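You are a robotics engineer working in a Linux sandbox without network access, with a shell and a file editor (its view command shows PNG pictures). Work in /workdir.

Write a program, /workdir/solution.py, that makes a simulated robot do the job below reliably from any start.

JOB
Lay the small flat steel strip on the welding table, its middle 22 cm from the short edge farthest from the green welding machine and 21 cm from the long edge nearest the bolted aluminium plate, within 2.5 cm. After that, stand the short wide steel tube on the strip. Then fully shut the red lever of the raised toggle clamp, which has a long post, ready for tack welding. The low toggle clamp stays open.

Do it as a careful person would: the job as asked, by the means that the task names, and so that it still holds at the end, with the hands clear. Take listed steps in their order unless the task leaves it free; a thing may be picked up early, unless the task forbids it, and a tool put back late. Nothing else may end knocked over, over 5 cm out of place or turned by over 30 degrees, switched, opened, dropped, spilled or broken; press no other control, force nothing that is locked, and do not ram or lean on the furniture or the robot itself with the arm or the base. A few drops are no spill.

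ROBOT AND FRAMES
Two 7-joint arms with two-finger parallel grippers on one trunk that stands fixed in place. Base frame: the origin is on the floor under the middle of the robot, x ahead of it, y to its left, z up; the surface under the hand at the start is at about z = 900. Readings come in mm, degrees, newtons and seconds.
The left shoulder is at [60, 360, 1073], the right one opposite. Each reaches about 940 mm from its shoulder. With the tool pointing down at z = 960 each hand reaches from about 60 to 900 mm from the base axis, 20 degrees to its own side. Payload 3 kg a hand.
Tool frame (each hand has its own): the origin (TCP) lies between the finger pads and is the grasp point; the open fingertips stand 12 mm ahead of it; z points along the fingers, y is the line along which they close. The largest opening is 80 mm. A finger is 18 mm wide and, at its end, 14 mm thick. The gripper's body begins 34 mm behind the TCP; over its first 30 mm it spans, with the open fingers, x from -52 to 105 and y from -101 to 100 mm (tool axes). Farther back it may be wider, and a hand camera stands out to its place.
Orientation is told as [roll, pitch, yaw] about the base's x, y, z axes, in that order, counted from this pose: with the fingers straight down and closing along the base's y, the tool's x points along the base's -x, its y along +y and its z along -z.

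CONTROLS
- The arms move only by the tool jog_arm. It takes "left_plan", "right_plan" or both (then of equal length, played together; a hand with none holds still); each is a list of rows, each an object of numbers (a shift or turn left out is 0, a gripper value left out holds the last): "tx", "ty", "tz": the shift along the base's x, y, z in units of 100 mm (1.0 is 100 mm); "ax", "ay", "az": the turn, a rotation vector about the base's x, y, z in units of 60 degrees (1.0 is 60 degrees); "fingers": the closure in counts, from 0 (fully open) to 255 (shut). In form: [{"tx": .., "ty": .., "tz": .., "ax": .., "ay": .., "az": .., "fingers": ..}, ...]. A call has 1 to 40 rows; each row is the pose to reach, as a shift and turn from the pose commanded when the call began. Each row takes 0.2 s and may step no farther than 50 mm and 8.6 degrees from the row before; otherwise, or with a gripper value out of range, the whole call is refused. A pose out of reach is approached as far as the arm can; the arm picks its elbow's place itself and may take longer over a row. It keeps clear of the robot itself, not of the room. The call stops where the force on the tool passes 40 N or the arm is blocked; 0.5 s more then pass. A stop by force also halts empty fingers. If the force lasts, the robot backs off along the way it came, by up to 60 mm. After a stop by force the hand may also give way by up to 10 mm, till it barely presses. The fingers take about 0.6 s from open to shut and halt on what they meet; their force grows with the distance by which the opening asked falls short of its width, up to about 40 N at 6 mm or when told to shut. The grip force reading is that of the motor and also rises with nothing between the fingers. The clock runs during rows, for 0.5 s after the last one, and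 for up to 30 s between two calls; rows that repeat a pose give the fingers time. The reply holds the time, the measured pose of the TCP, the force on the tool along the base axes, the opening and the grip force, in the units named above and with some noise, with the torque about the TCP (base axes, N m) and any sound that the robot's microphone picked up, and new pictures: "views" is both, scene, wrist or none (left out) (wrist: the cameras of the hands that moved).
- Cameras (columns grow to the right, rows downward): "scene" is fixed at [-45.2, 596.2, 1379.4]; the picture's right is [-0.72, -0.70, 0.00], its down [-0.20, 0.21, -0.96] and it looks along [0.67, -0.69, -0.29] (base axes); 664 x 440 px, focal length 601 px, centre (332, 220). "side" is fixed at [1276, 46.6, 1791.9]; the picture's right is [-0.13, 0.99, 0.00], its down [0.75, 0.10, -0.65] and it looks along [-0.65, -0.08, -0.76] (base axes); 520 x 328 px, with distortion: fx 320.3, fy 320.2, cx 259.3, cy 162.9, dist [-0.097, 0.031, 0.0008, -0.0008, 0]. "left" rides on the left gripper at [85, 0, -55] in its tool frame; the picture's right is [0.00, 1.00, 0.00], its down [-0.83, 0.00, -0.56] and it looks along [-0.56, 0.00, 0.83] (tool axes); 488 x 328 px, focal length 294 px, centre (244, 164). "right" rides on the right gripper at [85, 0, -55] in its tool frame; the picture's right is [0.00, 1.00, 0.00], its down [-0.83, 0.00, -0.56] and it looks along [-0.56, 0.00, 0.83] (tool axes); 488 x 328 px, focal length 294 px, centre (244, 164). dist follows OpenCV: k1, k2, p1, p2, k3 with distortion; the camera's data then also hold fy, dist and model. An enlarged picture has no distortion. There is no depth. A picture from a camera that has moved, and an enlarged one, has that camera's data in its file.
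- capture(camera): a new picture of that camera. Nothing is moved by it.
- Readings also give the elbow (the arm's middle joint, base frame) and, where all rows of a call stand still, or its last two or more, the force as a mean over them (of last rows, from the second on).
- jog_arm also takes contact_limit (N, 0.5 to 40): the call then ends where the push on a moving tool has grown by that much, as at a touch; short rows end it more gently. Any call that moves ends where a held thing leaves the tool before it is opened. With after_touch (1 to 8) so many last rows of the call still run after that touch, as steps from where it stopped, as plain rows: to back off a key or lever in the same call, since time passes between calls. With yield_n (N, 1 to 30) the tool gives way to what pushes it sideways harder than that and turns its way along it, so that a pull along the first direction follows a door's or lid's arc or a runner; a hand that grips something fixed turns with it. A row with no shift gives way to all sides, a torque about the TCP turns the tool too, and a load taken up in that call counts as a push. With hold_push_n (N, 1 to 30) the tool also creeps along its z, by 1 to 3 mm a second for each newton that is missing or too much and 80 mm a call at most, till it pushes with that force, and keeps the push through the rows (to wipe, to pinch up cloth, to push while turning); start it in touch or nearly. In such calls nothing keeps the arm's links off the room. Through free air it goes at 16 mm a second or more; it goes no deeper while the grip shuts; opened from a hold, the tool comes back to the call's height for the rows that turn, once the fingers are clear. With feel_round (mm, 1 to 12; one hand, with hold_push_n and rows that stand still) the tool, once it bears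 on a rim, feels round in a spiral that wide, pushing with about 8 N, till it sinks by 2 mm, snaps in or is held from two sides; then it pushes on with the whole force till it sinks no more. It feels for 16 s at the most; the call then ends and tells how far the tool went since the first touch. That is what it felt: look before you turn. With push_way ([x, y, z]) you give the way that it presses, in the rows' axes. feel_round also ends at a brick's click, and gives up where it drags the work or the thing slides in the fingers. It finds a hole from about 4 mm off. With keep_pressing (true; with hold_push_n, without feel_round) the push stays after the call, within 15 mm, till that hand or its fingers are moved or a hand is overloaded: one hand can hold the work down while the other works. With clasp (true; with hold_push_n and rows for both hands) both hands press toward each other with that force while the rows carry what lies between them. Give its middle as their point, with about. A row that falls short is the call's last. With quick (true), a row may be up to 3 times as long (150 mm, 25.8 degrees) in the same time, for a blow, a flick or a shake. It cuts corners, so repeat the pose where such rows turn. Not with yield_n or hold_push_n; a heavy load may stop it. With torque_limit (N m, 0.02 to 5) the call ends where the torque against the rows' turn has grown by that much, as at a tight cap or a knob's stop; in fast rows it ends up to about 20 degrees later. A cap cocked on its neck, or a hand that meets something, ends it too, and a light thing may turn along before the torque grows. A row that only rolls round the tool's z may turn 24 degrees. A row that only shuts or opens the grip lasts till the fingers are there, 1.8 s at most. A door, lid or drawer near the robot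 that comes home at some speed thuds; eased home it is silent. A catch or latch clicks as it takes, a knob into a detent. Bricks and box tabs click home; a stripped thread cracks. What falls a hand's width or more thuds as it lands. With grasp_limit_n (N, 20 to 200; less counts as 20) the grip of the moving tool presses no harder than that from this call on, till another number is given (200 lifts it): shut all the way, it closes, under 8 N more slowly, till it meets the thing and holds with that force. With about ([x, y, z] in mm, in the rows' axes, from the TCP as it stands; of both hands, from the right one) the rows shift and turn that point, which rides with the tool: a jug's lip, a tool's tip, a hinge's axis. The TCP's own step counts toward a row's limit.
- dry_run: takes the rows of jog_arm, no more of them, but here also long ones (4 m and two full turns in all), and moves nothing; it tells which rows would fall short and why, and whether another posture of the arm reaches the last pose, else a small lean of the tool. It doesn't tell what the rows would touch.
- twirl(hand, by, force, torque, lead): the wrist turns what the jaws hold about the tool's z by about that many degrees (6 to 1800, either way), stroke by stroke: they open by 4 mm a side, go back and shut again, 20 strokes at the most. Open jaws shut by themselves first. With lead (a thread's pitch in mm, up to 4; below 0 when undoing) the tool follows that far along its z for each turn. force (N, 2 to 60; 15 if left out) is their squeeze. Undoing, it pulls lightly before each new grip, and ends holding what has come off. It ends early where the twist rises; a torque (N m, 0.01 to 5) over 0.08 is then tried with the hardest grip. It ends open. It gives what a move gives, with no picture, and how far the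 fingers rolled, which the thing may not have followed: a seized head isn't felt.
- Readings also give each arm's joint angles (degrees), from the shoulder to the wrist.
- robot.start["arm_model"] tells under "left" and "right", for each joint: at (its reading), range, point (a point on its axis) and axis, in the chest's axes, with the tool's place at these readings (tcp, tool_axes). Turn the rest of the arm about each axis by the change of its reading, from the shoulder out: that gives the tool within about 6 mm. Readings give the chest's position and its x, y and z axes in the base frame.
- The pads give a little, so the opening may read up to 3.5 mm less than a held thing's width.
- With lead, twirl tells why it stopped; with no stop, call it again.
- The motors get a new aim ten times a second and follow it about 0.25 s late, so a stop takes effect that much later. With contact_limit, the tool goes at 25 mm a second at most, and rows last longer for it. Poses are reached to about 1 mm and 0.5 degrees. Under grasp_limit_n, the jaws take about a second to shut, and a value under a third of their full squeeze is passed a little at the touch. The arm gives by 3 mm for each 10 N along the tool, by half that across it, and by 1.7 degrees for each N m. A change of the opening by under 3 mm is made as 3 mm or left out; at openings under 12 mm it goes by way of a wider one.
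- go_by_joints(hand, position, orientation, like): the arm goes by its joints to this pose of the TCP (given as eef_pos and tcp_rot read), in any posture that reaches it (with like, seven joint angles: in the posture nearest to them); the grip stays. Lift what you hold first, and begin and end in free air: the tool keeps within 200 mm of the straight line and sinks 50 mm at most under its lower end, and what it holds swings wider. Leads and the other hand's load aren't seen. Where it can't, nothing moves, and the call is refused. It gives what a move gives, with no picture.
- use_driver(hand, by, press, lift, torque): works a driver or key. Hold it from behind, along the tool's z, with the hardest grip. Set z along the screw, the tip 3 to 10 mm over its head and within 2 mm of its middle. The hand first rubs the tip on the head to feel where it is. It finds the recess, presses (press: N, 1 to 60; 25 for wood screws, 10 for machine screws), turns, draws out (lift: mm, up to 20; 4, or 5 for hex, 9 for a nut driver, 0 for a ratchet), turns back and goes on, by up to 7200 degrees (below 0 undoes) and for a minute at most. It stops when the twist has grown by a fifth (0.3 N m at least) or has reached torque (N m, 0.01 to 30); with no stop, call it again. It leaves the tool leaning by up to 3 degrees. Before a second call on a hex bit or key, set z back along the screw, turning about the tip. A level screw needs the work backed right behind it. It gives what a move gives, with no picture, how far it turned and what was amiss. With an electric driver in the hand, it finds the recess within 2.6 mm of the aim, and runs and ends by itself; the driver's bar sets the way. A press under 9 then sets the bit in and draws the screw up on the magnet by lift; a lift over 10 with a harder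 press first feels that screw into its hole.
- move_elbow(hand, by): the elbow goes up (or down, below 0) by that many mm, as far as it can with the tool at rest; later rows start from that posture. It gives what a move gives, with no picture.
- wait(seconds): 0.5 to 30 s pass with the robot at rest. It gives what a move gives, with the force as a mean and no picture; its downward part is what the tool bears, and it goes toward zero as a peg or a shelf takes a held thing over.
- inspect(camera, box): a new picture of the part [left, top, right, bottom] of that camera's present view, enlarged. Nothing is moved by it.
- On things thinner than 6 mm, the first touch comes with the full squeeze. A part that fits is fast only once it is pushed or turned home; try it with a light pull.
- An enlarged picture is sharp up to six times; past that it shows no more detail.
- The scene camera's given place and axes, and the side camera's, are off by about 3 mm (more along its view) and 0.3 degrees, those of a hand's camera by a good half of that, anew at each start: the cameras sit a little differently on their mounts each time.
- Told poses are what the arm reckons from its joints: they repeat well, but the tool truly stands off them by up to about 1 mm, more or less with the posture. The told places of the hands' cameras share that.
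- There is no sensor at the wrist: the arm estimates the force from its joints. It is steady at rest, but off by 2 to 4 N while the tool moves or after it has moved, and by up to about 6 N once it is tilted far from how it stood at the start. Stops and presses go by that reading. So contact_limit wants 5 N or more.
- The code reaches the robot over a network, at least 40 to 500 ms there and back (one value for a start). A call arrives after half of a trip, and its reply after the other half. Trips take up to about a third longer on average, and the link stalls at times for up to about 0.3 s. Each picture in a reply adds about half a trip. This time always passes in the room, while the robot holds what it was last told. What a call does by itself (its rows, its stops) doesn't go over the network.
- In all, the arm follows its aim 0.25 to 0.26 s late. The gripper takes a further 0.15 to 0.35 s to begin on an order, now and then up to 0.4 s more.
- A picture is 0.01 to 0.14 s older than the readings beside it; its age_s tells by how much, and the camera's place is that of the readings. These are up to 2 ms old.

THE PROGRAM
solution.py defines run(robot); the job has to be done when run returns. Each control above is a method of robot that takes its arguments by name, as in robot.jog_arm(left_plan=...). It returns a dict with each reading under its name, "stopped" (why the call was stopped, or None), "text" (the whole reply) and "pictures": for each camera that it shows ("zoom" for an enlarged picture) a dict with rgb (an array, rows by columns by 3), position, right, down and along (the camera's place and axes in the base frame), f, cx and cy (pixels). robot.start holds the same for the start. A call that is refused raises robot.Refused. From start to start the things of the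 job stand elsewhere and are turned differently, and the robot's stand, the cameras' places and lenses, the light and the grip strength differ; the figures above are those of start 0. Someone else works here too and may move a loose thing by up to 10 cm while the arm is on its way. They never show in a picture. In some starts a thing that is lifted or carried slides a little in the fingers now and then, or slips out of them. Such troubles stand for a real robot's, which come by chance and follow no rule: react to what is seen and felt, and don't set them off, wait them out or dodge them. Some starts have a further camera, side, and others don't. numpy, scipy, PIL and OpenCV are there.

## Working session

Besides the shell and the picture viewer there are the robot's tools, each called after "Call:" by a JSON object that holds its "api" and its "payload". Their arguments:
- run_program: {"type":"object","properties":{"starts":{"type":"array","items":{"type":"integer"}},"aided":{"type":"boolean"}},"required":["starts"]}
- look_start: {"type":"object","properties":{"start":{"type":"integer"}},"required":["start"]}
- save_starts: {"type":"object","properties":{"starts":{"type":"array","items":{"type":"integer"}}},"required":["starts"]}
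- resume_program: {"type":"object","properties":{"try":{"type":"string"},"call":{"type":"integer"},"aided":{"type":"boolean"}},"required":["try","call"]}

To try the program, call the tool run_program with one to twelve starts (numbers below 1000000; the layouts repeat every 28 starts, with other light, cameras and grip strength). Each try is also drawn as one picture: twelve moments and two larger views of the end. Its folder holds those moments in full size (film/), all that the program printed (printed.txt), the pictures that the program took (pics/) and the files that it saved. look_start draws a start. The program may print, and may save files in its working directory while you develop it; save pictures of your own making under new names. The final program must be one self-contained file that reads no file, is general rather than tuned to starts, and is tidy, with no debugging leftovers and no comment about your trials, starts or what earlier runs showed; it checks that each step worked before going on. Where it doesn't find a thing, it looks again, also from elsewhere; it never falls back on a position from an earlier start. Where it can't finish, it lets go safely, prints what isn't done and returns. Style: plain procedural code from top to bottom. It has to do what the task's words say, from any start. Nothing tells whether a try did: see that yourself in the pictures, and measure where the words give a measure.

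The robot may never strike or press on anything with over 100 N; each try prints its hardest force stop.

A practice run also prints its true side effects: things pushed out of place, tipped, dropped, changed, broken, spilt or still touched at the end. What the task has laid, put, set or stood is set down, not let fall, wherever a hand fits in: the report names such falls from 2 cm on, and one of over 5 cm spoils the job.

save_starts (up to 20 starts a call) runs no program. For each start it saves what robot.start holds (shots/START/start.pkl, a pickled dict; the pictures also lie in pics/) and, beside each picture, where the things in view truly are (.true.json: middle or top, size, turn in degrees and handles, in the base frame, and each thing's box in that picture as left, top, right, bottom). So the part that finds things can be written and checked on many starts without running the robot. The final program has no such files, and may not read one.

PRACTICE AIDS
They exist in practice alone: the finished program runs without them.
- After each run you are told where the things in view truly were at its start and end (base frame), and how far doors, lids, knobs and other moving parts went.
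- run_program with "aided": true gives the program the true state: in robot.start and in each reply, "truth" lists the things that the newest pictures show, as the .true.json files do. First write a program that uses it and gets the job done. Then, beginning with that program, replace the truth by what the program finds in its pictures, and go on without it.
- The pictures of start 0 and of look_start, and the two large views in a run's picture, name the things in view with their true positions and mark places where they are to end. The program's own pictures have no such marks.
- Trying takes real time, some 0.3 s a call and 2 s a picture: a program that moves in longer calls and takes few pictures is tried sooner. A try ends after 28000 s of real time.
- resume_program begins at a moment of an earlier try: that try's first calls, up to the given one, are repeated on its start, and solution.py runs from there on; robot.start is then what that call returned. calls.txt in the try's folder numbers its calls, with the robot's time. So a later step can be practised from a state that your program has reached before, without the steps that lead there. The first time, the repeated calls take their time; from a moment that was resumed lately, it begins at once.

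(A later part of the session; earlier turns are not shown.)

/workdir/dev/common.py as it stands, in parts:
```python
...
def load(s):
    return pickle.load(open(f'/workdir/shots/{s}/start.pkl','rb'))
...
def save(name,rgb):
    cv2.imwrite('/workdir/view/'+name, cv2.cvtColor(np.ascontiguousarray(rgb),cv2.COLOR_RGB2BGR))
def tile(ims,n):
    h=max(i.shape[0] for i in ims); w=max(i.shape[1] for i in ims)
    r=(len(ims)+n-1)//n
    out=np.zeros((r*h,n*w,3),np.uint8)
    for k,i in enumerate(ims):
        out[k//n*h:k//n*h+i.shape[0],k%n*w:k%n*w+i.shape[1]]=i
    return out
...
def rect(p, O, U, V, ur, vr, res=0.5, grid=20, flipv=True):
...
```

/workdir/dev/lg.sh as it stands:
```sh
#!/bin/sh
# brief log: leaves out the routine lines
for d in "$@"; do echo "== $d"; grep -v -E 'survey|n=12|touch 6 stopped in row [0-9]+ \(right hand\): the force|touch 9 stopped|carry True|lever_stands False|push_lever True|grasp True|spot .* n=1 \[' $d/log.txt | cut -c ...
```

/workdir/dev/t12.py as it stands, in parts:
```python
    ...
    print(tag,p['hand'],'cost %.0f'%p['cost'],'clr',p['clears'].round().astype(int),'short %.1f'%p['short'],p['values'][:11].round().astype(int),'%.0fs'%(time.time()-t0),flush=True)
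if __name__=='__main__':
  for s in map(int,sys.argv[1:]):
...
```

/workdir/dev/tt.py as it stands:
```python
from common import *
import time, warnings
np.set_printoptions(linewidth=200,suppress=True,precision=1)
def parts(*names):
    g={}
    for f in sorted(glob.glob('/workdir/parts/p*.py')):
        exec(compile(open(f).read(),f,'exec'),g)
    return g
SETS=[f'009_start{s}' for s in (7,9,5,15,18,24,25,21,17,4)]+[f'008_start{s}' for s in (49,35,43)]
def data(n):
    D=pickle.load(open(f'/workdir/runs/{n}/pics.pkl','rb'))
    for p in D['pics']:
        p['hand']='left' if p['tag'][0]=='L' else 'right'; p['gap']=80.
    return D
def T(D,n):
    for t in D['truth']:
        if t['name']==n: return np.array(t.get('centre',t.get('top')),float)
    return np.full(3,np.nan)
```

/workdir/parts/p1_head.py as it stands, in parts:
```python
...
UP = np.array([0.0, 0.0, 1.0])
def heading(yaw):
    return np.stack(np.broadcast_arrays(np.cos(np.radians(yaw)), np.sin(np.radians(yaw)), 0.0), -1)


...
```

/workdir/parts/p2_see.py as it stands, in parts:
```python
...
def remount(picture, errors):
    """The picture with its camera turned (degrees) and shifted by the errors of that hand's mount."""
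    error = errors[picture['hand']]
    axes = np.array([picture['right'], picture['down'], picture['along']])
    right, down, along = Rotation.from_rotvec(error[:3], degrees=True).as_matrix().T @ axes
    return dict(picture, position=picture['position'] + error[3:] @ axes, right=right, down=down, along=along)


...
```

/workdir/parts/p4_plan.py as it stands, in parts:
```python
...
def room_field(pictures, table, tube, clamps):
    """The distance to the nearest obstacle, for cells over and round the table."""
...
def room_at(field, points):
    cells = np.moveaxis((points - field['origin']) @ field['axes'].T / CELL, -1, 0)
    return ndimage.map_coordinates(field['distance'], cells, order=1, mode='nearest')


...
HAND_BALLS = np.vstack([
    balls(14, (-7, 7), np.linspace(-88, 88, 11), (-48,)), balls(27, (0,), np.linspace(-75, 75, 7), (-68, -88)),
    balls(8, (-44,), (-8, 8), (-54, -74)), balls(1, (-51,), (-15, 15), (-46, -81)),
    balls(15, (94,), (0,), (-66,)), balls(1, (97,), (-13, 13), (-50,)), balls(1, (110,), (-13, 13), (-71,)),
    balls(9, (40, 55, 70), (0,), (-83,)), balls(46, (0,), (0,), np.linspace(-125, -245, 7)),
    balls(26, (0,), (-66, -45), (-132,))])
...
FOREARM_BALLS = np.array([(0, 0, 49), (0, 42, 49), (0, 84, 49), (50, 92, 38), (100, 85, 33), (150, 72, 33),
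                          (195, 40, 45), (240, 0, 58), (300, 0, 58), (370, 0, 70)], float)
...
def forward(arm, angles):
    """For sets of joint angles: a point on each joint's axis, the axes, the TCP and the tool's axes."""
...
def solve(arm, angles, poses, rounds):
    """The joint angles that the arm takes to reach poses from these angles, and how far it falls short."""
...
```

Call:
{"api": "run_program", "payload": {"starts": [7,8,9,11,12,15,16,19]}}

```text
start 7: the program ran to its end; ended at 246 s after 97 calls; force stops 0; side effects: clamp arm was changed; picture: runs/015_start7/film.png
truly, at the start (base frame, mm): steel coupon middle [587.0, -90.0, 903.0], turned -180.0 degrees; welding table rear corner top [650.0, -110.0, 900.0], turned 90.0 degrees; tube offcut middle [907.0, 13.0, 915.0], turned 61.0 degrees; raised bench clamp lever middle [556.0, 106.0, 1080.0], turned to 0.7 degrees (shut 118.0, open 0.0); raised bench clamp pad middle [628.0, -34.0, 1074.0], turned to -0.0 degrees (shut -25.0, open 35.0); raised bench clamp arm middle [588.0, 44.0, 1049.0], turned to 0.5 degrees (shut 0.0, open 43.0); low bench clamp lever middle [661.0, 100.0, 1033.0], turned to 0.3 degrees (shut 104.0, open 0.0); black pointer cone middle [497.0, -214.0, 928.0], turned 90.0 degrees; low bench clamp arm middle [698.0, 30.0, 986.0], turned to 0.1 degrees (shut 0.0, open 28.0); raised bench clamp middle [538.0, 141.0, 935.0], turned 117.0 degrees; low bench clamp pad middle [741.0, -51.0, 988.0], turned to -0.0 degrees (shut -25.0, open 35.0)
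truly, at the end (base frame, mm): steel coupon middle [646.0, -50.0, 903.0], turned 172.0 degrees; welding table rear corner top [650.0, -110.0, 900.0], turned 90.0 degrees; tube offcut middle [644.0, -52.0, 921.0], turned 70.0 degrees; raised bench clamp lever middle [536.0, 144.0, 1012.0], turned to 118.2 degrees (shut 118.0, open 0.0)
truly, parts that move: raised bench clamp lever turns from 118 (shut) to 0 (open) degrees: 0.7 at the start, 0.7 to 118.2 on the way, 118.2 at the end; raised bench clamp pad turns from -25 (shut) to 35 (open) degrees: -0 at the start, -0 to -0 on the way, 0 at the end; raised bench clamp arm turns from 0 (shut) to 43 (open) degrees: 0.5 at the start, 0.5 to 42.4 on the way, 42.3 at the end; low bench clamp lever turns from 104 (shut) to 0 (open) degrees: 0.3 at the start, 0.3 to 23.8 on the way, 20.8 at the end; low bench clamp arm turns from 0 (shut) to 28 (open) degrees: 0.1 at the start, 0.1 to 11.8 on the way, 10.5 at the end; low bench clamp pad turns from -25 (shut) to 35 (open) degrees: -0 at the start, -0.3 to -0 on the way, -0.3 at the end; emergency stop button slides from 0 (shut) to 5 (open) mm: 0 at the start, 0 to 0 on the way, 0 at the end; torch trigger turns from 0 (shut) to 9 (open) degrees: -0 at the start, -0 to -0 on the way, -0 at the end
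cpu 84 [246]

start 8: the program ran to its end; ended at 160 s after 79 calls; force stops 0; side effects: none; picture: runs/015_start8/film.png
truly, at the start (base frame, mm): steel coupon middle [574.0, 22.0, 903.0], turned 180.0 degrees; welding table rear corner top [650.0, -60.0, 900.0], turned 90.0 degrees; tube offcut middle [859.0, -225.0, 915.0], turned -108.0 degrees; raised bench clamp lever middle [556.0, 156.0, 1080.0], turned to 0.7 degrees (shut 118.0, open 0.0); low bench clamp lever middle [661.0, 150.0, 1033.0], turned to 0.3 degrees (shut 104.0, open 0.0); raised bench clamp arm middle [588.0, 94.0, 1049.0], turned to 0.5 degrees (shut 0.0, open 43.0); raised bench clamp pad middle [628.0, 16.0, 1074.0], turned to -0.0 degrees (shut -25.0, open 35.0); raised bench clamp middle [538.0, 191.0, 935.0], turned 117.0 degrees; low bench clamp arm middle [698.0, 80.0, 986.0], turned to 0.1 degrees (shut 0.0, open 28.0); low bench clamp middle [639.0, 190.0, 911.0], turned 118.0 degrees; black pointer cone middle [470.0, -277.0, 928.0], turned 90.0 degrees; long stop pin middle [613.0, 239.0, 873.0], turned -90.0 degrees; long stop pin middle [715.0, 239.0, 873.0], turned -90.0 degrees; low bench clamp pad middle [741.0, -1.0, 988.0], turned to -0.0 degrees (shut -25.0, open 35.0)
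truly, at the end (base frame, mm): steel coupon middle [646.0, 0.0, 903.0], turned 171.0 degrees; welding table rear corner top [650.0, -60.0, 900.0], turned 90.0 degrees; tube offcut middle [646.0, -1.0, 921.0], turned -115.0 degrees; raised bench clamp lever middle [536.0, 194.0, 1012.0], turned to 118.2 degrees (shut 118.0, open 0.0); black pointer cone middle [470.0, -277.0, 928.0], turned 90.0 degrees
truly, parts that move: raised bench clamp lever turns from 118 (shut) to 0 (open) degrees: 0.7 at the start, 0.7 to 118.2 on the way, 118.2 at the end; low bench clamp lever turns from 104 (shut) to 0 (open) degrees: 0.3 at the start, 0.3 to 0.3 on the way, 0.3 at the end; raised bench clamp arm turns from 0 (shut) to 43 (open) degrees: 0.5 at the start, 0.5 to 42.4 on the way, 42.3 at the end; raised bench clamp pad turns from -25 (shut) to 35 (open) degrees: -0 at the start, -0 to -0 on the way, 0 at the end; low bench clamp arm turns from 0 (shut) to 28 (open) degrees: 0.1 at the start, 0.1 to 0.1 on the way, 0.1 at the end; low bench clamp pad turns from -25 (shut) to 35 (open) degrees: -0 at the start, -0 to -0 on the way, -0 at the end; emergency stop button slides from 0 (shut) to 5 (open) mm: 0 at the start, 0 to 0 on the way, 0 at the end; torch trigger turns from 0 (shut) to 9 (open) degrees: -0 at the start, -0 to -0 on the way, -0 at the end
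cpu 34 [160]

start 9: the program ran to its end; ended at 225 s after 95 calls; force stops 0; side effects: none; picture: runs/015_start9/film.png
truly, at the start (base frame, mm): steel coupon middle [648.0, -111.0, 903.0], turned 180.0 degrees; welding table rear corner top [650.0, -60.0, 900.0], turned 90.0 degrees; tube offcut middle [854.0, -27.0, 915.0], turned -168.0 degrees; raised bench clamp lever middle [556.0, 156.0, 1080.0], turned to 0.7 degrees (shut 118.0, open 0.0); raised bench clamp arm middle [588.0, 94.0, 1049.0], turned to 0.5 degrees (shut 0.0, open 43.0); low bench clamp lever middle [661.0, 150.0, 1033.0], turned to 0.3 degrees (shut 104.0, open 0.0); raised bench clamp middle [538.0, 191.0, 935.0], turned 117.0 degrees; raised bench clamp pad middle [628.0, 16.0, 1074.0], turned to -0.0 degrees (shut -25.0, open 35.0); low bench clamp arm middle [698.0, 80.0, 986.0], turned to 0.1 degrees (shut 0.0, open 28.0); low bench clamp middle [639.0, 190.0, 911.0], turned 118.0 degrees; long stop pin middle [613.0, 239.0, 873.0], turned -90.0 degrees; low bench clamp pad middle [741.0, -1.0, 988.0], turned to -0.0 degrees (shut -25.0, open 35.0); long stop pin middle [715.0, 239.0, 873.0], turned -90.0 degrees
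truly, at the end (base frame, mm): steel coupon middle [648.0, 0.0, 903.0], turned 176.0 degrees; welding table rear corner top [650.0, -60.0, 900.0], turned 90.0 degrees; tube offcut middle [649.0, 0.0, 921.0], turned -132.0 degrees; raised bench clamp lever middle [536.0, 194.0, 1012.0], turned to 118.2 degrees (shut 118.0, open 0.0); black pointer cone middle [497.0, -267.0, 928.0], turned 90.0 degrees
truly, parts that move: raised bench clamp lever turns from 118 (shut) to 0 (open) degrees: 0.7 at the start, 0.7 to 118.2 on the way, 118.2 at the end; raised bench clamp arm turns from 0 (shut) to 43 (open) degrees: 0.5 at the start, 0.5 to 42.4 on the way, 42.3 at the end; low bench clamp lever turns from 104 (shut) to 0 (open) degrees: 0.3 at the start, 0.3 to 0.3 on the way, 0.3 at the end; raised bench clamp pad turns from -25 (shut) to 35 (open) degrees: -0 at the start, -0 to -0 on the way, 0 at the end; low bench clamp arm turns from 0 (shut) to 28 (open) degrees: 0.1 at the start, 0.1 to 0.1 on the way, 0.1 at the end; low bench clamp pad turns from -25 (shut) to 35 (open) degrees: -0 at the start, -0 to -0 on the way, -0 at the end; emergency stop button slides from 0 (shut) to 5 (open) mm: 0 at the start, 0 to 0 on the way, 0 at the end; torch trigger turns from 0 (shut) to 9 (open) degrees: -0 at the start, -0 to -0 on the way, -0 at the end
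cpu 76 [225]

start 11: the program ran to its end; ended at 175 s after 75 calls; force stops 0; side effects: none; picture: runs/015_start11/film.png
truly, at the start (base frame, mm): steel coupon middle [557.0, -209.0, 903.0], turned -180.0 degrees; welding table rear corner top [650.0, -160.0, 900.0], turned 90.0 degrees; tube offcut middle [910.0, -273.0, 915.0], turned 94.0 degrees; raised bench clamp lever middle [556.0, 56.0, 1080.0], turned to 0.7 degrees (shut 118.0, open 0.0); raised bench clamp pad middle [628.0, -84.0, 1074.0], turned to -0.0 degrees (shut -25.0, open 35.0); raised bench clamp arm middle [588.0, -6.0, 1049.0], turned to 0.5 degrees (shut 0.0, open 43.0); low bench clamp lever middle [661.0, 50.0, 1033.0], turned to 0.3 degrees (shut 104.0, open 0.0); raised bench clamp middle [538.0, 91.0, 935.0], turned 117.0 degrees; black pointer cone middle [497.0, -367.0, 928.0], turned 90.0 degrees; low bench clamp pad middle [741.0, -101.0, 988.0], turned to -0.0 degrees (shut -25.0, open 35.0); low bench clamp arm middle [698.0, -20.0, 986.0], turned to 0.1 degrees (shut 0.0, open 28.0); low bench clamp middle [639.0, 90.0, 911.0], turned 118.0 degrees
truly, at the end (base frame, mm): steel coupon middle [646.0, -100.0, 903.0], turned 175.0 degrees; welding table rear corner top [650.0, -160.0, 900.0], turned 90.0 degrees; tube offcut middle [648.0, -96.0, 921.0], turned 139.0 degrees; raised bench clamp lever middle [536.0, 94.0, 1012.0], turned to 118.2 degrees (shut 118.0, open 0.0); black pointer cone middle [497.0, -367.0, 928.0], turned 90.0 degrees
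truly, parts that move: raised bench clamp lever turns from 118 (shut) to 0 (open) degrees: 0.7 at the start, 0.7 to 118.2 on the way, 118.2 at the end; raised bench clamp pad turns from -25 (shut) to 35 (open) degrees: -0 at the start, -0 to -0 on the way, 0 at the end; raised bench clamp arm turns from 0 (shut) to 43 (open) degrees: 0.5 at the start, 0.5 to 42.4 on the way, 42.3 at the end; low bench clamp lever turns from 104 (shut) to 0 (open) degrees: 0.3 at the start, 0.3 to 0.3 on the way, 0.3 at the end; low bench clamp pad turns from -25 (shut) to 35 (open) degrees: -0 at the start, -0 to -0 on the way, -0 at the end; low bench clamp arm turns from 0 (shut) to 28 (open) degrees: 0.1 at the start, 0.1 to 0.1 on the way, 0.1 at the end; emergency stop button slides from 0 (shut) to 5 (open) mm: 0 at the start, 0 to 0 on the way, 0 at the end; torch trigger turns from 0 (shut) to 9 (open) degrees: -0 at the start, -0 to -0 on the way, -0 at the end
cpu 37 [174]

start 12: the program ran to its end; ended at 159 s after 75 calls; force stops 1, the hardest at 40 N; side effects: none; picture: runs/015_start12/film.png
truly, at the start (base frame, mm): steel coupon middle [521.0, -201.0, 903.0], turned -180.0 degrees; welding table rear corner top [600.0, -110.0, 900.0], turned 90.0 degrees; tube offcut middle [909.0, -223.0, 915.0], turned -125.0 degrees; raised bench clamp lever middle [506.0, 106.0, 1080.0], turned to 0.7 degrees (shut 118.0, open 0.0); raised bench clamp pad middle [578.0, -34.0, 1074.0], turned to -0.0 degrees (shut -25.0, open 35.0); raised bench clamp arm middle [538.0, 44.0, 1049.0], turned to 0.5 degrees (shut 0.0, open 43.0); low bench clamp pad middle [691.0, -51.0, 988.0], turned to -0.0 degrees (shut -25.0, open 35.0); low bench clamp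 lever middle [611.0, 100.0, 1033.0], turned to 0.3 degrees (shut 104.0, open 0.0); black pointer cone middle [423.0, -327.0, 928.0], turned 90.0 degrees; raised bench clamp middle [488.0, 141.0, 935.0], turned 117.0 degrees; torch nozzle middle [863.0, -397.0, 917.0], turned -62.0 degrees; low bench clamp arm middle [648.0, 30.0, 986.0], turned to 0.1 degrees (shut 0.0, open 28.0); welding torch middle [796.0, -538.0, 917.0], turned -62.0 degrees; torch trigger middle [786.0, -541.0, 917.0], turned to -0.0 degrees (shut 0.0, open 9.0)
truly, at the end (base frame, mm): steel coupon middle [596.0, -50.0, 903.0], turned 177.0 degrees; welding table rear corner top [600.0, -110.0, 900.0], turned 90.0 degrees; tube offcut middle [596.0, -51.0, 921.0], turned -86.0 degrees; raised bench clamp lever middle [483.0, 146.0, 1010.0], turned to 118.2 degrees (shut 118.0, open 0.0); black pointer cone middle [423.0, -327.0, 928.0], turned 90.0 degrees
truly, parts that move: raised bench clamp lever turns from 118 (shut) to 0 (open) degrees: 0.7 at the start, 0.7 to 118.2 on the way, 118.2 at the end; raised bench clamp pad turns from -25 (shut) to 35 (open) degrees: -0 at the start, -0 to -0 on the way, 0 at the end; raised bench clamp arm turns from 0 (shut) to 43 (open) degrees: 0.5 at the start, 0.5 to 42.4 on the way, 42.3 at the end; low bench clamp pad turns from -25 (shut) to 35 (open) degrees: -0 at the start, -0 to -0 on the way, -0 at the end; low bench clamp lever turns from 104 (shut) to 0 (open) degrees: 0.3 at the start, 0.3 to 0.3 on the way, 0.3 at the end; low bench clamp arm turns from 0 (shut) to 28 (open) degrees: 0.1 at the start, 0.1 to 0.1 on the way, 0.1 at the end; torch trigger turns from 0 (shut) to 9 (open) degrees: -0 at the start, -0 to -0 on the way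, -0 at the end; emergency stop button slides from 0 (shut) to 5 (open) mm: 0 at the start, 0 to 0 on the way, 0 at the end
cpu 36 [159]

start 15: the program ran to its end; ended at 165 s after 75 calls; force stops 0; side effects: none; picture: runs/015_start15/film.png
truly, at the start (base frame, mm): steel coupon middle [409.0, -187.0, 903.0], turned -180.0 degrees; welding table rear corner top [500.0, -160.0, 900.0], turned 90.0 degrees; tube offcut middle [805.0, -340.0, 915.0], turned 174.0 degrees; raised bench clamp lever middle [406.0, 57.0, 1080.0], turned to 0.7 degrees (shut 118.0, open 0.0); low bench clamp lever middle [511.0, 50.0, 1033.0], turned to 0.3 degrees (shut 104.0, open 0.0); raised bench clamp pad middle [478.0, -84.0, 1074.0], turned to -0.0 degrees (shut -25.0, open 35.0); low bench clamp pad middle [591.0, -101.0, 988.0], turned to -0.0 degrees (shut -25.0, open 35.0); raised bench clamp arm middle [438.0, -6.0, 1049.0], turned to 0.5 degrees (shut 0.0, open 43.0); low bench clamp arm middle [548.0, -20.0, 986.0], turned to 0.1 degrees (shut 0.0, open 28.0); pendant power switch middle [838.0, -186.0, 964.0], turned to 12.0 degrees (shut -12.0, open 12.0); low bench clamp middle [489.0, 90.0, 911.0], turned 118.0 degrees; voltage trim knob middle [878.0, -186.0, 971.0], turned to -0.0 degrees (shut -90.0, open 90.0); raised bench clamp middle [388.0, 91.0, 935.0], turned 117.0 degrees; torch nozzle middle [764.0, -446.0, 917.0], turned -62.0 degrees; emergency stop button middle [838.0, -71.0, 979.0], slid to 0.0 (shut 0.0, open 5.0); long stop pin middle [565.0, 139.0, 873.0], turned -90.0 degrees
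truly, at the end (base frame, mm): steel coupon middle [497.0, -101.0, 903.0], turned 176.0 degrees; welding table rear corner top [500.0, -160.0, 900.0], turned 90.0 degrees; tube offcut middle [497.0, -103.0, 921.0], turned -137.0 degrees; raised bench clamp lever middle [386.0, 94.0, 1012.0], turned to 118.2 degrees (shut 118.0, open 0.0); black pointer cone middle [322.0, -377.0, 928.0], turned 90.0 degrees
truly, parts that move: raised bench clamp lever turns from 118 (shut) to 0 (open) degrees: 0.7 at the start, 0.7 to 118.2 on the way, 118.2 at the end; low bench clamp lever turns from 104 (shut) to 0 (open) degrees: 0.3 at the start, 0.3 to 0.3 on the way, 0.3 at the end; raised bench clamp pad turns from -25 (shut) to 35 (open) degrees: -0 at the start, -0 to -0 on the way, 0 at the end; low bench clamp pad turns from -25 (shut) to 35 (open) degrees: -0 at the start, -0 to -0 on the way, -0 at the end; raised bench clamp arm turns from 0 (shut) to 43 (open) degrees: 0.5 at the start, 0.5 to 42.4 on the way, 42.3 at the end; low bench clamp arm turns from 0 (shut) to 28 (open) degrees: 0.1 at the start, 0.1 to 0.1 on the way, 0.1 at the end; pendant power switch turns from -12 (shut) to 12 (open) degrees: 12 at the start, 12 to 12 on the way, 12 at the end; voltage trim knob turns from -90 (shut) to 90 (open) degrees: -0 at the start, -0 to -0 on the way, -0 at the end
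cpu 31 [164]

start 16: the program ran to its end; ended at 196 s after 77 calls; force stops 0; side effects: none; picture: runs/015_start16/film.png
truly, at the start (base frame, mm): steel coupon middle [534.0, -83.0, 903.0], turned -180.0 degrees; welding table rear corner top [650.0, -110.0, 900.0], turned 90.0 degrees; tube offcut middle [887.0, -198.0, 915.0], turned -103.0 degrees; raised bench clamp lever middle [556.0, 107.0, 1080.0], turned to 0.7 degrees (shut 118.0, open 0.0); raised bench clamp pad middle [628.0, -34.0, 1074.0], turned to -0.0 degrees (shut -25.0, open 35.0); raised bench clamp arm middle [588.0, 44.0, 1049.0], turned to 0.5 degrees (shut 0.0, open 43.0); low bench clamp lever middle [661.0, 100.0, 1033.0], turned to 0.3 degrees (shut 104.0, open 0.0); low bench clamp pad middle [741.0, -51.0, 988.0], turned to -0.0 degrees (shut -25.0, open 35.0); black pointer cone middle [497.0, -237.0, 928.0], turned 90.0 degrees; raised bench clamp middle [538.0, 141.0, 935.0], turned 117.0 degrees; low bench clamp arm middle [698.0, 30.0, 986.0], turned to 0.1 degrees (shut 0.0, open 28.0); low bench clamp middle [639.0, 140.0, 911.0], turned 118.0 degrees
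truly, at the end (base frame, mm): steel coupon middle [646.0, -49.0, 903.0], turned 172.0 degrees; welding table rear corner top [650.0, -110.0, 900.0], turned 90.0 degrees; tube offcut middle [647.0, -47.0, 921.0], turned -43.0 degrees; raised bench clamp lever middle [536.0, 144.0, 1012.0], turned to 118.2 degrees (shut 118.0, open 0.0); black pointer cone middle [497.0, -237.0, 928.0], turned 90.0 degrees
truly, parts that move: raised bench clamp lever turns from 118 (shut) to 0 (open) degrees: 0.7 at the start, 0.7 to 118.2 on the way, 118.2 at the end; raised bench clamp pad turns from -25 (shut) to 35 (open) degrees: -0 at the start, -0 to -0 on the way, 0 at the end; raised bench clamp arm turns from 0 (shut) to 43 (open) degrees: 0.5 at the start, 0.5 to 42.4 on the way, 42.3 at the end; low bench clamp lever turns from 104 (shut) to 0 (open) degrees: 0.3 at the start, 0.3 to 0.3 on the way, 0.3 at the end; low bench clamp pad turns from -25 (shut) to 35 (open) degrees: -0 at the start, -0 to -0 on the way, -0 at the end; low bench clamp arm turns from 0 (shut) to 28 (open) degrees: 0.1 at the start, 0.1 to 0.1 on the way, 0.1 at the end; emergency stop button slides from 0 (shut) to 5 (open) mm: 0 at the start, 0 to 0 on the way, 0 at the end; torch trigger turns from 0 (shut) to 9 (open) degrees: -0 at the start, -0 to -0 on the way, -0 at the end
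cpu 36 [195]

start 19: the program ran to its end; ended at 158 s after 75 calls; force stops 0; side effects: none; picture: runs/015_start19/film.png
truly, at the start (base frame, mm): steel coupon middle [680.0, -111.0, 903.0], turned -180.0 degrees; welding table rear corner top [650.0, -60.0, 900.0], turned 90.0 degrees; tube offcut middle [865.0, -234.0, 915.0], turned -85.0 degrees; raised bench clamp lever middle [556.0, 156.0, 1080.0], turned to 0.7 degrees (shut 118.0, open 0.0); raised bench clamp arm middle [588.0, 94.0, 1049.0], turned to 0.5 degrees (shut 0.0, open 43.0); raised bench clamp pad middle [628.0, 16.0, 1074.0], turned to -0.0 degrees (shut -25.0, open 35.0); low bench clamp lever middle [661.0, 150.0, 1033.0], turned to 0.3 degrees (shut 104.0, open 0.0); raised bench clamp middle [538.0, 191.0, 935.0], turned 117.0 degrees; black pointer cone middle [497.0, -165.0, 928.0], turned 90.0 degrees; low bench clamp arm middle [698.0, 80.0, 986.0], turned to 0.1 degrees (shut 0.0, open 28.0); low bench clamp middle [639.0, 190.0, 911.0], turned 118.0 degrees; low bench clamp pad middle [741.0, -1.0, 988.0], turned to -0.0 degrees (shut -25.0, open 35.0); long stop pin middle [613.0, 239.0, 873.0], turned -90.0 degrees
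truly, at the end (base frame, mm): steel coupon middle [647.0, -1.0, 903.0], turned 176.0 degrees; welding table rear corner top [650.0, -60.0, 900.0], turned 90.0 degrees; tube offcut middle [648.0, 1.0, 921.0], turned -86.0 degrees; raised bench clamp lever middle [536.0, 194.0, 1012.0], turned to 118.2 degrees (shut 118.0, open 0.0)
truly, parts that move: raised bench clamp lever turns from 118 (shut) to 0 (open) degrees: 0.7 at the start, 0.7 to 118.2 on the way, 118.2 at the end; raised bench clamp arm turns from 0 (shut) to 43 (open) degrees: 0.5 at the start, 0.5 to 42.4 on the way, 42.3 at the end; raised bench clamp pad turns from -25 (shut) to 35 (open) degrees: -0 at the start, -0 to -0 on the way, 0 at the end; low bench clamp lever turns from 104 (shut) to 0 (open) degrees: 0.3 at the start, 0.3 to 0.3 on the way, 0.3 at the end; low bench clamp arm turns from 0 (shut) to 28 (open) degrees: 0.1 at the start, 0.1 to 0.1 on the way, 0.1 at the end; low bench clamp pad turns from -25 (shut) to 35 (open) degrees: -0 at the start, -0 to -0 on the way, -0 at the end; emergency stop button slides from 0 (shut) to 5 (open) mm: 0 at the start, 0 to 0 on the way, 0 at the end; torch trigger turns from 0 (shut) to 9 (open) degrees: -0 at the start, -0 to -0 on the way, -0 at the end
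cpu 36 [158]
```

```bash
cd /workdir/runs; ../dev/lg.sh 015_start7 015_start12 015_start9 015_start8; grep -n -i 'stop' 015_start12/calls.txt | cut -c1-250 | head; tail -5 015_start12/log.txt
```

```text
== 015_start7
[46] spot strip n=13 [586.6 -90.4 900.9] yaw 91.1 score 0.81
[46] spot tube n=13 [906.7  11.8 900.9] yaw 0.0 score 0.74
[46] choose_transfer right rest=False cost 11 clr [41. 46. 51. 50. 26. 29. 33.] short 0.0 [91. 16. 33.  0. 72. 59. 53. 10. -9.  0. -0.]
[89] choose_transfer right rest=True cost 173 clr [-6. -3.  8. 26. 28. 19. 30.] short 0.0 [209. -54.   6.  29.  59.  50.  68.  38. -57. 140. -60.]
[89] plan_travel clr [49. 39.  3.] short 0.0
[139] move right to [901.5  10.9 931.8 209.5 -54.2] err [ 0.7 -2.   3.5  0.4 -0.1] F [-1.1, -1.4, 2.1] gap 58.5 touch 8 
[144] move right to [901.5  10.9 977.7 209.5 -54.2] err [-1.3  3.  -2.5 -0.1 -0.2] F [1.3, 0.0, -3.9] gap 34.4 touch 10 
[158] choose_transfer right rest=False cost 16 clr [20. 30. 33. 32. 23. 26. 28.] short 0.0 [-8. 30.  3. 20. 63. 48. 48. 19. 81. -3. -0.]
== 015_start12
[36] choose_transfer right rest=False cost 17 clr [22. 25. 32. 49. 24. 25. 32.] short 0.0 [91. 10. 45.  0. 72. 62. 51. 10. -4.  0. -0.]
[83] choose_transfer right rest=False cost 13 clr [23. 29. 34. 32. 21. 25. 28.] short 0.0 [37. 31.  2. 24. 62. 60. 39. 11. 35. -0. -2.]
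== 015_start9
[39] choose_transfer right rest=False cost 15 clr [23. 30. 35. 46. 24. 26. 32.] short 0.0 [91.  9. 45.  0. 72. 60. 51. 13. -5.  0. -0.]
[82] choose_transfer right rest=True cost 35 clr [14. 13. 28. 28. 28. 18. 28.] short 0.0 [-110.  -51.    4.   24.   61.   57.   62.   10.    6.  -49.   -1.]
[144] choose_transfer right rest=False cost 10 clr [22. 27. 33. 34. 22. 26. 30.] short 0.0 [30. 31.  1. 24. 61. 55. 40. 11. 41. -0. -0.]
== 015_start8
[37] choose_transfer right rest=False cost 20 clr [32. 16. 28. 45. 31. 33. 38.] short 0.0 [ 91.  17.  36.   0.  72.  58.  51.  51. -11.   0.  -0.]
[80] choose_transfer right rest=False cost 14 clr [22. 30. 36. 36. 21. 26. 28.] short 0.0 [80. 30.  1. 22. 61. 63. 45. 23. -6. -0. -1.]
[118] carry True gap 34.7 at [595.1 -53.7 930.5  72.3  30.6]
[123] spot tube n=1 [595.9 -51.1 906.1] yaw 0.0 score 0.87
[146] move left to [ 467.6  182.1 1028.7  -63.3    0. ] err [ 0.5  0.3  8.6  0.  -0.1] F [-0.2, -0.7, 3.1] gap 0.0 touch 9 stopped in row 7 (left hand): the force on the tool changed 
[151] push_lever True
[156] lever_stands False
```

View /workdir/runs/015_start7/film.png

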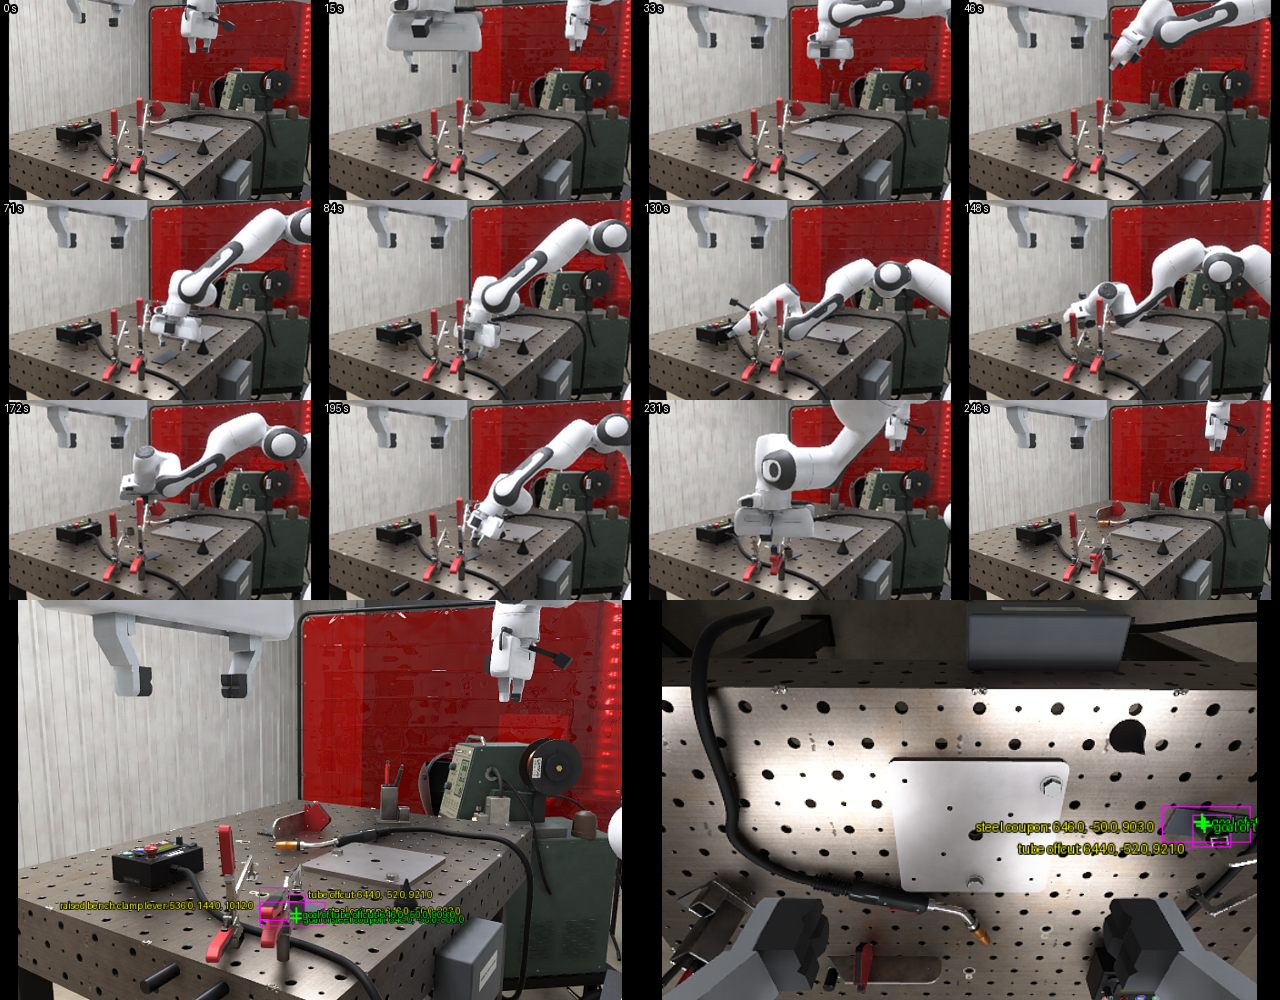

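```bash
cd /workdir/runs; cat 015_start12/log.txt | cut -c1-220; cut -c1-160 015_start12/calls.txt | tail -42; ls 015_start12
```

```text
[36] spot strip n=12 [ 520.7 -200.7  900.1] yaw 91.0 score 0.81
[36] spot tube n=12 [ 908.4 -223.   900.1] yaw 0.0 score 0.77
[36] survey corner [385.5 169.1 900.1] goal [595.4 -51.  900.1] clamps [(([513.3,  90.9, 974.7]), 116.7, 20.3, 0.32), (([614.9,  92.2, 926.7]), 118.2, 11.3, 0.46)]
[36] choose_transfer right rest=False cost 17 clr [22. 25. 32. 49. 24. 25. 32.] short 0.0 [91. 10. 45.  0. 72. 62. 51. 10. -4.  0. -0.]
[62] spot strip n=1 [ 520.9 -201.7  900.1] yaw 91.0 score 0.92
[68] move right to [ 521.7 -246.7  907.5   91.    10.1] err [ 0.2 -0.1  6.2 -0.4 -0.1] F [-1.3, 1.3, -0.5] gap 71.9 touch 6 stopped in row 9 (right hand): the force on the tool passed 
[71] grasp True gap 49.6 at [ 521.9 -247.2  914.5   90.6   10. ] clr [22. 24. 32. 45. 24. 26. 32.]
[78] move right to [592.9 -96.  906.5  86.8  10.1] err [ 0.1 -0.3  8.3 -0.1 -0.1] F [-1.2, 0.0, -2.2] gap 49.6 touch 6 stopped in row 6 (right hand): the force on the tool changed
[78] carry True gap 49.6 at [593.  -96.3 914.8  86.6  10. ]
[83] spot strip n=1 [595.8 -50.9 900.1] yaw 87.7 score 0.91
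[83] choose_transfer right rest=False cost 13 clr [23. 29. 34. 32. 21. 25. 28.] short 0.0 [37. 31.  2. 24. 62. 60. 39. 11. 35. -0. -2.]
[100] spot tube n=1 [ 908.4 -223.   900.1] yaw 0.0 score 0.90
[109] grasp True gap 34.7 at [ 907.6 -224.1  924.    36.8   30.8] clr [22. 28. 34. 33. 21. 25. 30.]
[118] move right to [595.3 -53.9 922.   72.1  30.7] err [-0.2  0.2  8.5  0.2 -0.1] F [-0.6, 0.2, -1.9] gap 34.7 touch 6 stopped in row 6 (right hand): the force on the tool changed
[118] carry True gap 34.7 at [595.1 -53.7 930.5  72.3  30.6]
[123] spot tube n=1 [595.9 -51.1 906.1] yaw 0.0 score 0.87
[146] move left to [ 467.6  182.1 1028.7  -63.3    0. ] err [ 0.5  0.3  8.6  0.  -0.1] F [-0.2, -0.7, 3.1] gap 0.0 touch 9 stopped in row 7 (left hand): the force on the tool changed 
[151] push_lever True
[156] lever_stands False
34 68.0 s jog_arm
35 69.0 s jog_arm
36 70.8 s jog_arm
37 71.8 s jog_arm
38 73.6 s jog_arm
39 75.0 s jog_arm
40 76.2 s jog_arm
41 77.9 s jog_arm
42 79.5 s jog_arm
43 81.5 s jog_arm
44 83.1 s jog_arm
45 83.2 s capture
46 98.9 s jog_arm
47 100.5 s jog_arm
48 100.6 s capture
49 103.6 s jog_arm
50 104.8 s jog_arm
51 107.4 s jog_arm
52 109.0 s jog_arm
53 110.0 s jog_arm
54 111.8 s jog_arm
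55 114.4 s jog_arm
56 116.4 s jog_arm
57 118.1 s jog_arm
58 119.7 s jog_arm
59 121.7 s jog_arm
60 123.3 s jog_arm
61 123.5 s capture
62 127.1 s jog_arm
63 130.3 s jog_arm
64 132.6 s jog_arm
65 134.5 s jog_arm
66 143.2 s jog_arm
67 144.0 s jog_arm
68 146.1 s jog_arm
69 149.0 s jog_arm
70 150.8 s jog_arm
71 152.3 s jog_arm
72 152.4 s capture
73 156.0 s jog_arm
74 156.1 s capture
75 159.2 s jog_arm
calls.txt
film
film.png
log.pkl
log.txt
pics
printed.txt
solution.py
```

```bash
cd /workdir/dev; cat > v4.py <<'E'
from tt import *
import sys
globals().update(parts())
D=pickle.load(open(f'/workdir/runs/{sys.argv[1]}/log.pkl','rb'))
job=D['job']; P=D['pics']
ims=[]
for k in map(int,sys.argv[2].split(',')):
    p=P[k]
    if k<13: p=remount(p,job['errors'])
    ims.append(rect(p,[0,0,900+float(sys.argv[3])],[1,0,0],[0,1,0],(600,1100),(-250,250),res=0.8,grid=40))
save('a.png',tile(ims,2))
print([(k,p['hand'],p['pose'].round()) for k,p in enumerate(P)])
E
python v4.py 015_start7 9,10 15
```

```text
[(0, 'left', array([ 400.,  150., 1330.,   -0.,  -20.])), (1, 'left', array([ 420.,  290., 1310.,  -50.,  -12.])), (2, 'left', array([ 390.,    8., 1242.,   27.,    5.])), (3, 'left', array([ 500.,  269., 1251.,  -63.,   -5.])), (4, 'left', array([ 420.,  288., 1301.,  -50.,  -15.])), (5, 'left', array([ 731.,  220., 1230.,  -55.,   -0.])), (6, 'right', array([ 450., -221., 1251.,   -0.,  -15.])), (7, 'right', array([ 634., -552., 1240.,   75.,    0.])), (8, 'right', array([ 620., -332., 1222.,   90.,   -5.])), (9, 'right', array([ 760., -352., 1202.,   55.,    0.])), (10, 'right', array([ 820., -290., 1201.,  185.,  -42.])), (11, 'right', array([ 860.,  -53., 1211.,  200.,  -45.])), (12, 'right', array([ 660., -142., 1232.,  195.,  -35.])), (13, 'right', array([ 588., -157.,  971.,   91.,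   16.])), (14, 'right', array([ 636., -123.,  968.,   83.,   16.])), (15, 'right', array([865., -12., 980., 209., -54.])), (16, 'right', array([ 851., -228.,  992.,  147.,  -54.])), (17, 'right', array([ 832., -238.,  969.,   -8.,   29.])), (18, 'right', array([ 630., -101.,  970.,   73.,   30.])), (19, 'left', array([ 501.,  268., 1252.,  -63.,   -5.])), (20, 'left', array([ 390.,    8., 1240.,   27.,    5.]))]
```

View /workdir/view/a.png

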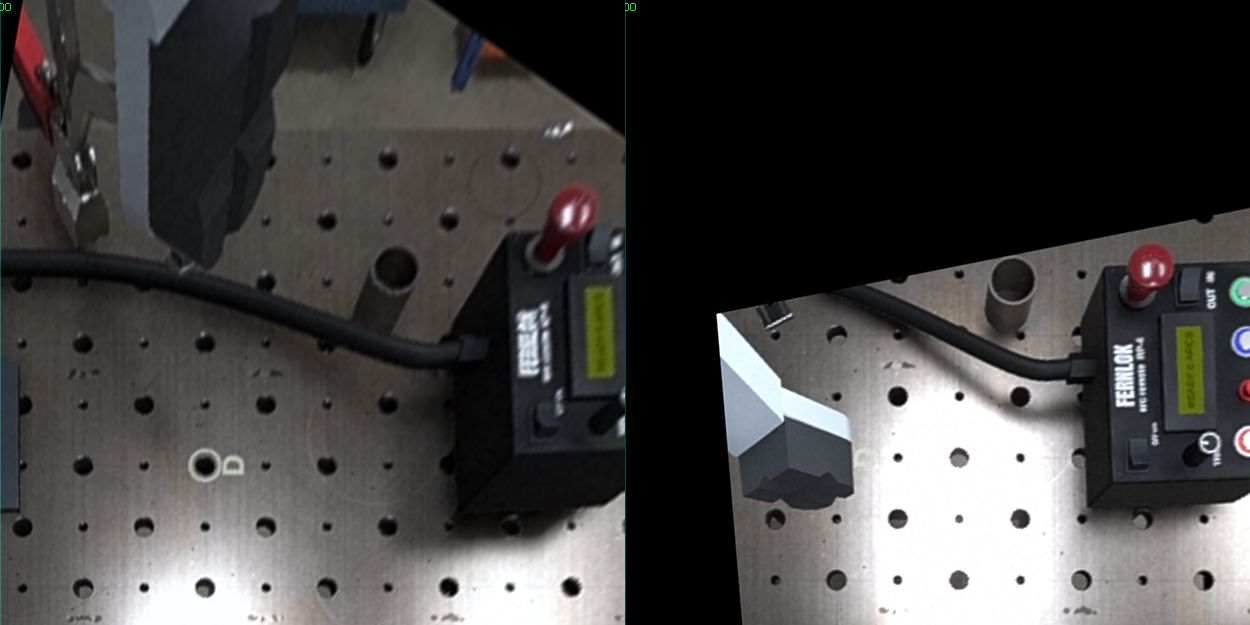

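```bash
cd /workdir/dev; cat > t14.py <<'E'
from t12 import *
D=pickle.load(open('/workdir/runs/015_start7/log.pkl','rb')); job=D['job']
P=[remount(p,job['errors']) for p in D['pics'][:13]]
tube={'at':np.array([907,13,900.9])}
F=room_field(P,job['table'],tube,job['clamps'])
print(job['clamps'])
def clear(arm,q,pose,gap=56):
    side=1 if arm['hand']=='right' else -1
    points,axes,tcp,tool=forward(arm,q)
    fore=points[:,5,None]+side*(FOREARM_BALLS[:,1,None]*axes[:,5,None]-FOREARM_BALLS[:,0,None]*axes[:,4,None])
    t=tool.swapaxes(-1,-2)
    hb=tcp[:,None]+HAND_BALLS[:,:3]*[1,side,1]@t
    mid=np.stack([(points[:,5]+tcp-k*tool[:,:,2])/2 for k in (180,210,240)],1)
    body=np.concatenate([fore,mid,hb],1); r=np.r_[FOREARM_BALLS[:,2],[45]*3,HAND_BALLS[:,3]]
    c=np.minimum(room_at(F,body),body[...,2]-900+6)-r
    return c
rng=np.random.default_rng(0)
if __name__=='__main__':
 for hand in ('right','left'):
  arm=job['arms'][hand]; print(arm['range'].T)
  N=40000
  face=rng.uniform(-70,90,N); tilt=rng.uniform(30,85,N); off=6; h=29
  pose=np.c_[tube['at']-off*heading(face)+h*UP,face+180,-tilt]
  q0=D['pics'][15]['q'] if hand=='right' else D['pics'][5]['q']
  q=np.clip(q0+rng.normal(size=(N,7))*[40,30,60,10,80,20,60],arm['range'][:,0]+3,arm['range'][:,1]-3)
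  q,e,pts,_=solve(arm,q,pose,40)
  ok=e<0.5; q,pose,pts=q[ok],pose[ok],pts[ok]
  c=clear(arm,q,pose); m=c.min(1)
  print(hand,ok.sum(),'run q',q0)
  for k in np.argsort(-m)[:14]: print('%.1f'%m[k],c[k].argmin(),'face %.0f tilt %.0f'%(pose[k,3]-180,-pose[k,4]),q[k].round(),'elbow',pts[k,3].round(),'wrist',pts[k,5].round())
E
python t14.py
```

```text
[{'pivot': array([563.4,  90.7, 974.8]), 'yaw': np.float64(117.11837495490116), 'lever': np.float64(20.51658282132329), 'misfit': np.float32(0.44970012)}, {'pivot': array([665.6,  91.2, 927.7]), 'yaw': np.float64(118.77016638277911), 'lever': np.float64(11.862263981268342), 'misfit': np.float32(0.54482365)}]
[[-164.  -99. -164.    6. -164.  -33. -209.]
 [ 164.   99.  164.  174.  164.  179.  119.]]
right 7242 run q [   2.6   58.4   26.    69.1  -49.8    4.1 -154.9]
-4.9 1 face 36 tilt 52 [  -2.   94.   82.   39.  -89.   30. -177.] elbow [ 377. -288. 1038.] wrist [ 729. -122.  989.]
-5.4 1 face 37 tilt 52 [  -2.   96.   87.   39.  -92.   32. -179.] elbow [ 376. -287. 1036.] wrist [ 729. -122.  989.]
-5.5 1 face 38 tilt 52 [  -1.   91.   74.   39.  -76.   27. -183.] elbow [ 377. -287. 1044.] wrist [ 729. -122.  988.]
-5.6 20 face 41 tilt 53 [  -1.   92.   76.   39.  -73.   27. -188.] elbow [ 377. -287. 1042.] wrist [ 729. -123.  985.]
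-5.6 20 face 38 tilt 53 [  -0.   87.   64.   40.  -66.   23. -182.] elbow [ 378. -287. 1051.] wrist [ 727. -121.  985.]
-5.7 20 face 42 tilt 53 [  -2.   95.   84.   38.  -80.   29. -189.] elbow [ 376. -287. 1036.] wrist [ 730. -124.  985.]
-5.7 20 face 37 tilt 53 [  -1.   90.   71.   40.  -76.   25. -179.] elbow [ 377. -288. 1045.] wrist [ 728. -122.  984.]
-5.9 20 face 40 tilt 53 [  -1.   91.   72.   39.  -71.   25. -187.] elbow [ 377. -288. 1044.] wrist [ 729. -123.  984.]
-6.1 20 face 39 tilt 54 [   1.   85.   58.   41.  -54.   20. -189.] elbow [ 378. -286. 1056.] wrist [ 726. -119.  983.]
-6.2 20 face 41 tilt 54 [  -1.   89.   68.   40.  -65.   23. -189.] elbow [ 378. -288. 1047.] wrist [ 728. -123.  982.]
-6.2 1 face 37 tilt 52 [  -0.   88.   66.   39.  -69.   25. -182.] elbow [ 377. -285. 1050.] wrist [ 728. -120.  990.]
-6.3 10 face 36 tilt 53 [  -1.   88.   66.   40.  -72.   22. -178.] elbow [ 378. -288. 1049.] wrist [ 727. -122.  983.]
-6.4 20 face 39 tilt 54 [  -1.   90.   71.   40.  -72.   24. -184.] elbow [ 378. -289. 1044.] wrist [ 728. -123.  981.]
-6.5 10 face 35 tilt 53 [  -2.   94.   81.   40.  -90.   28. -175.] elbow [ 377. -290. 1037.] wrist [ 728. -123.  983.]
[[-164.  -99. -164.    6. -164.  -33. -209.]
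 [ 164.   99.  164.  174.  164.  179.  119.]]
left 8732 run q [  9.5  29.9   3.8  52.6  -1.8  98.  -42.3]
9.6 55 face -64 tilt 64 [13. 76. 14. 35. 58. 40. 91.] elbow [ 374.  268. 1073.] wrist [ 743.  147. 1020.]
9.5 4 face -64 tilt 63 [ 9. 76. 26. 36. 43. 37. 94.] elbow [ 375.  274. 1075.] wrist [ 743.  147. 1019.]
8.8 55 face -65 tilt 64 [ 9. 78. 25. 34. 46. 39. 92.] elbow [ 375.  273. 1067.] wrist [ 745.  151. 1016.]
8.7 13 face -63 tilt 63 [11. 75. 19. 38. 53. 36. 91.] elbow [ 374.  271. 1082.] wrist [ 740.  143. 1021.]
8.7 53 face -66 tilt 64 [ 7. 84. 38. 26. 28. 41. 97.] elbow [ 372.  267. 1042.] wrist [ 748.  159. 1009.]
8.5 55 face -65 tilt 65 [ 9. 78. 27. 34. 44. 39. 92.] elbow [ 375.  274. 1066.] wrist [ 745.  152. 1015.]
8.5 55 face -66 tilt 65 [12. 79. 17. 30. 53. 42. 92.] elbow [ 373.  268. 1055.] wrist [ 747.  153. 1016.]
8.2 4 face -62 tilt 63 [11. 74. 19. 38. 52. 36. 92.] elbow [ 374.  270. 1083.] wrist [ 740.  141. 1022.]
8.0 53 face -66 tilt 65 [10. 82. 26. 25. 43. 43. 94.] elbow [ 371.  266. 1041.] wrist [ 748.  158. 1011.]
8.0 55 face -64 tilt 65 [16. 76.  2. 33. 71. 44. 88.] elbow [ 372.  264. 1068.] wrist [ 745.  149. 1020.]
7.8 55 face -63 tilt 65 [18. 74. -0. 36. 76. 42. 86.] elbow [ 371.  261. 1078.] wrist [ 742.  144. 1022.]
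7.7 3 face -62 tilt 63 [ 7. 76. 31. 40. 39. 33. 95.] elbow [ 377.  280. 1083.] wrist [ 739.  143. 1017.]
7.7 13 face -62 tilt 65 [12. 74. 16. 39. 60. 37. 88.] elbow [ 374.  269. 1085.] wrist [ 740.  142. 1020.]
7.6 13 face -62 tilt 64 [17. 73.  3. 38. 72. 39. 87.] elbow [ 371.  261. 1086.] wrist [ 739.  139. 1023.]
```

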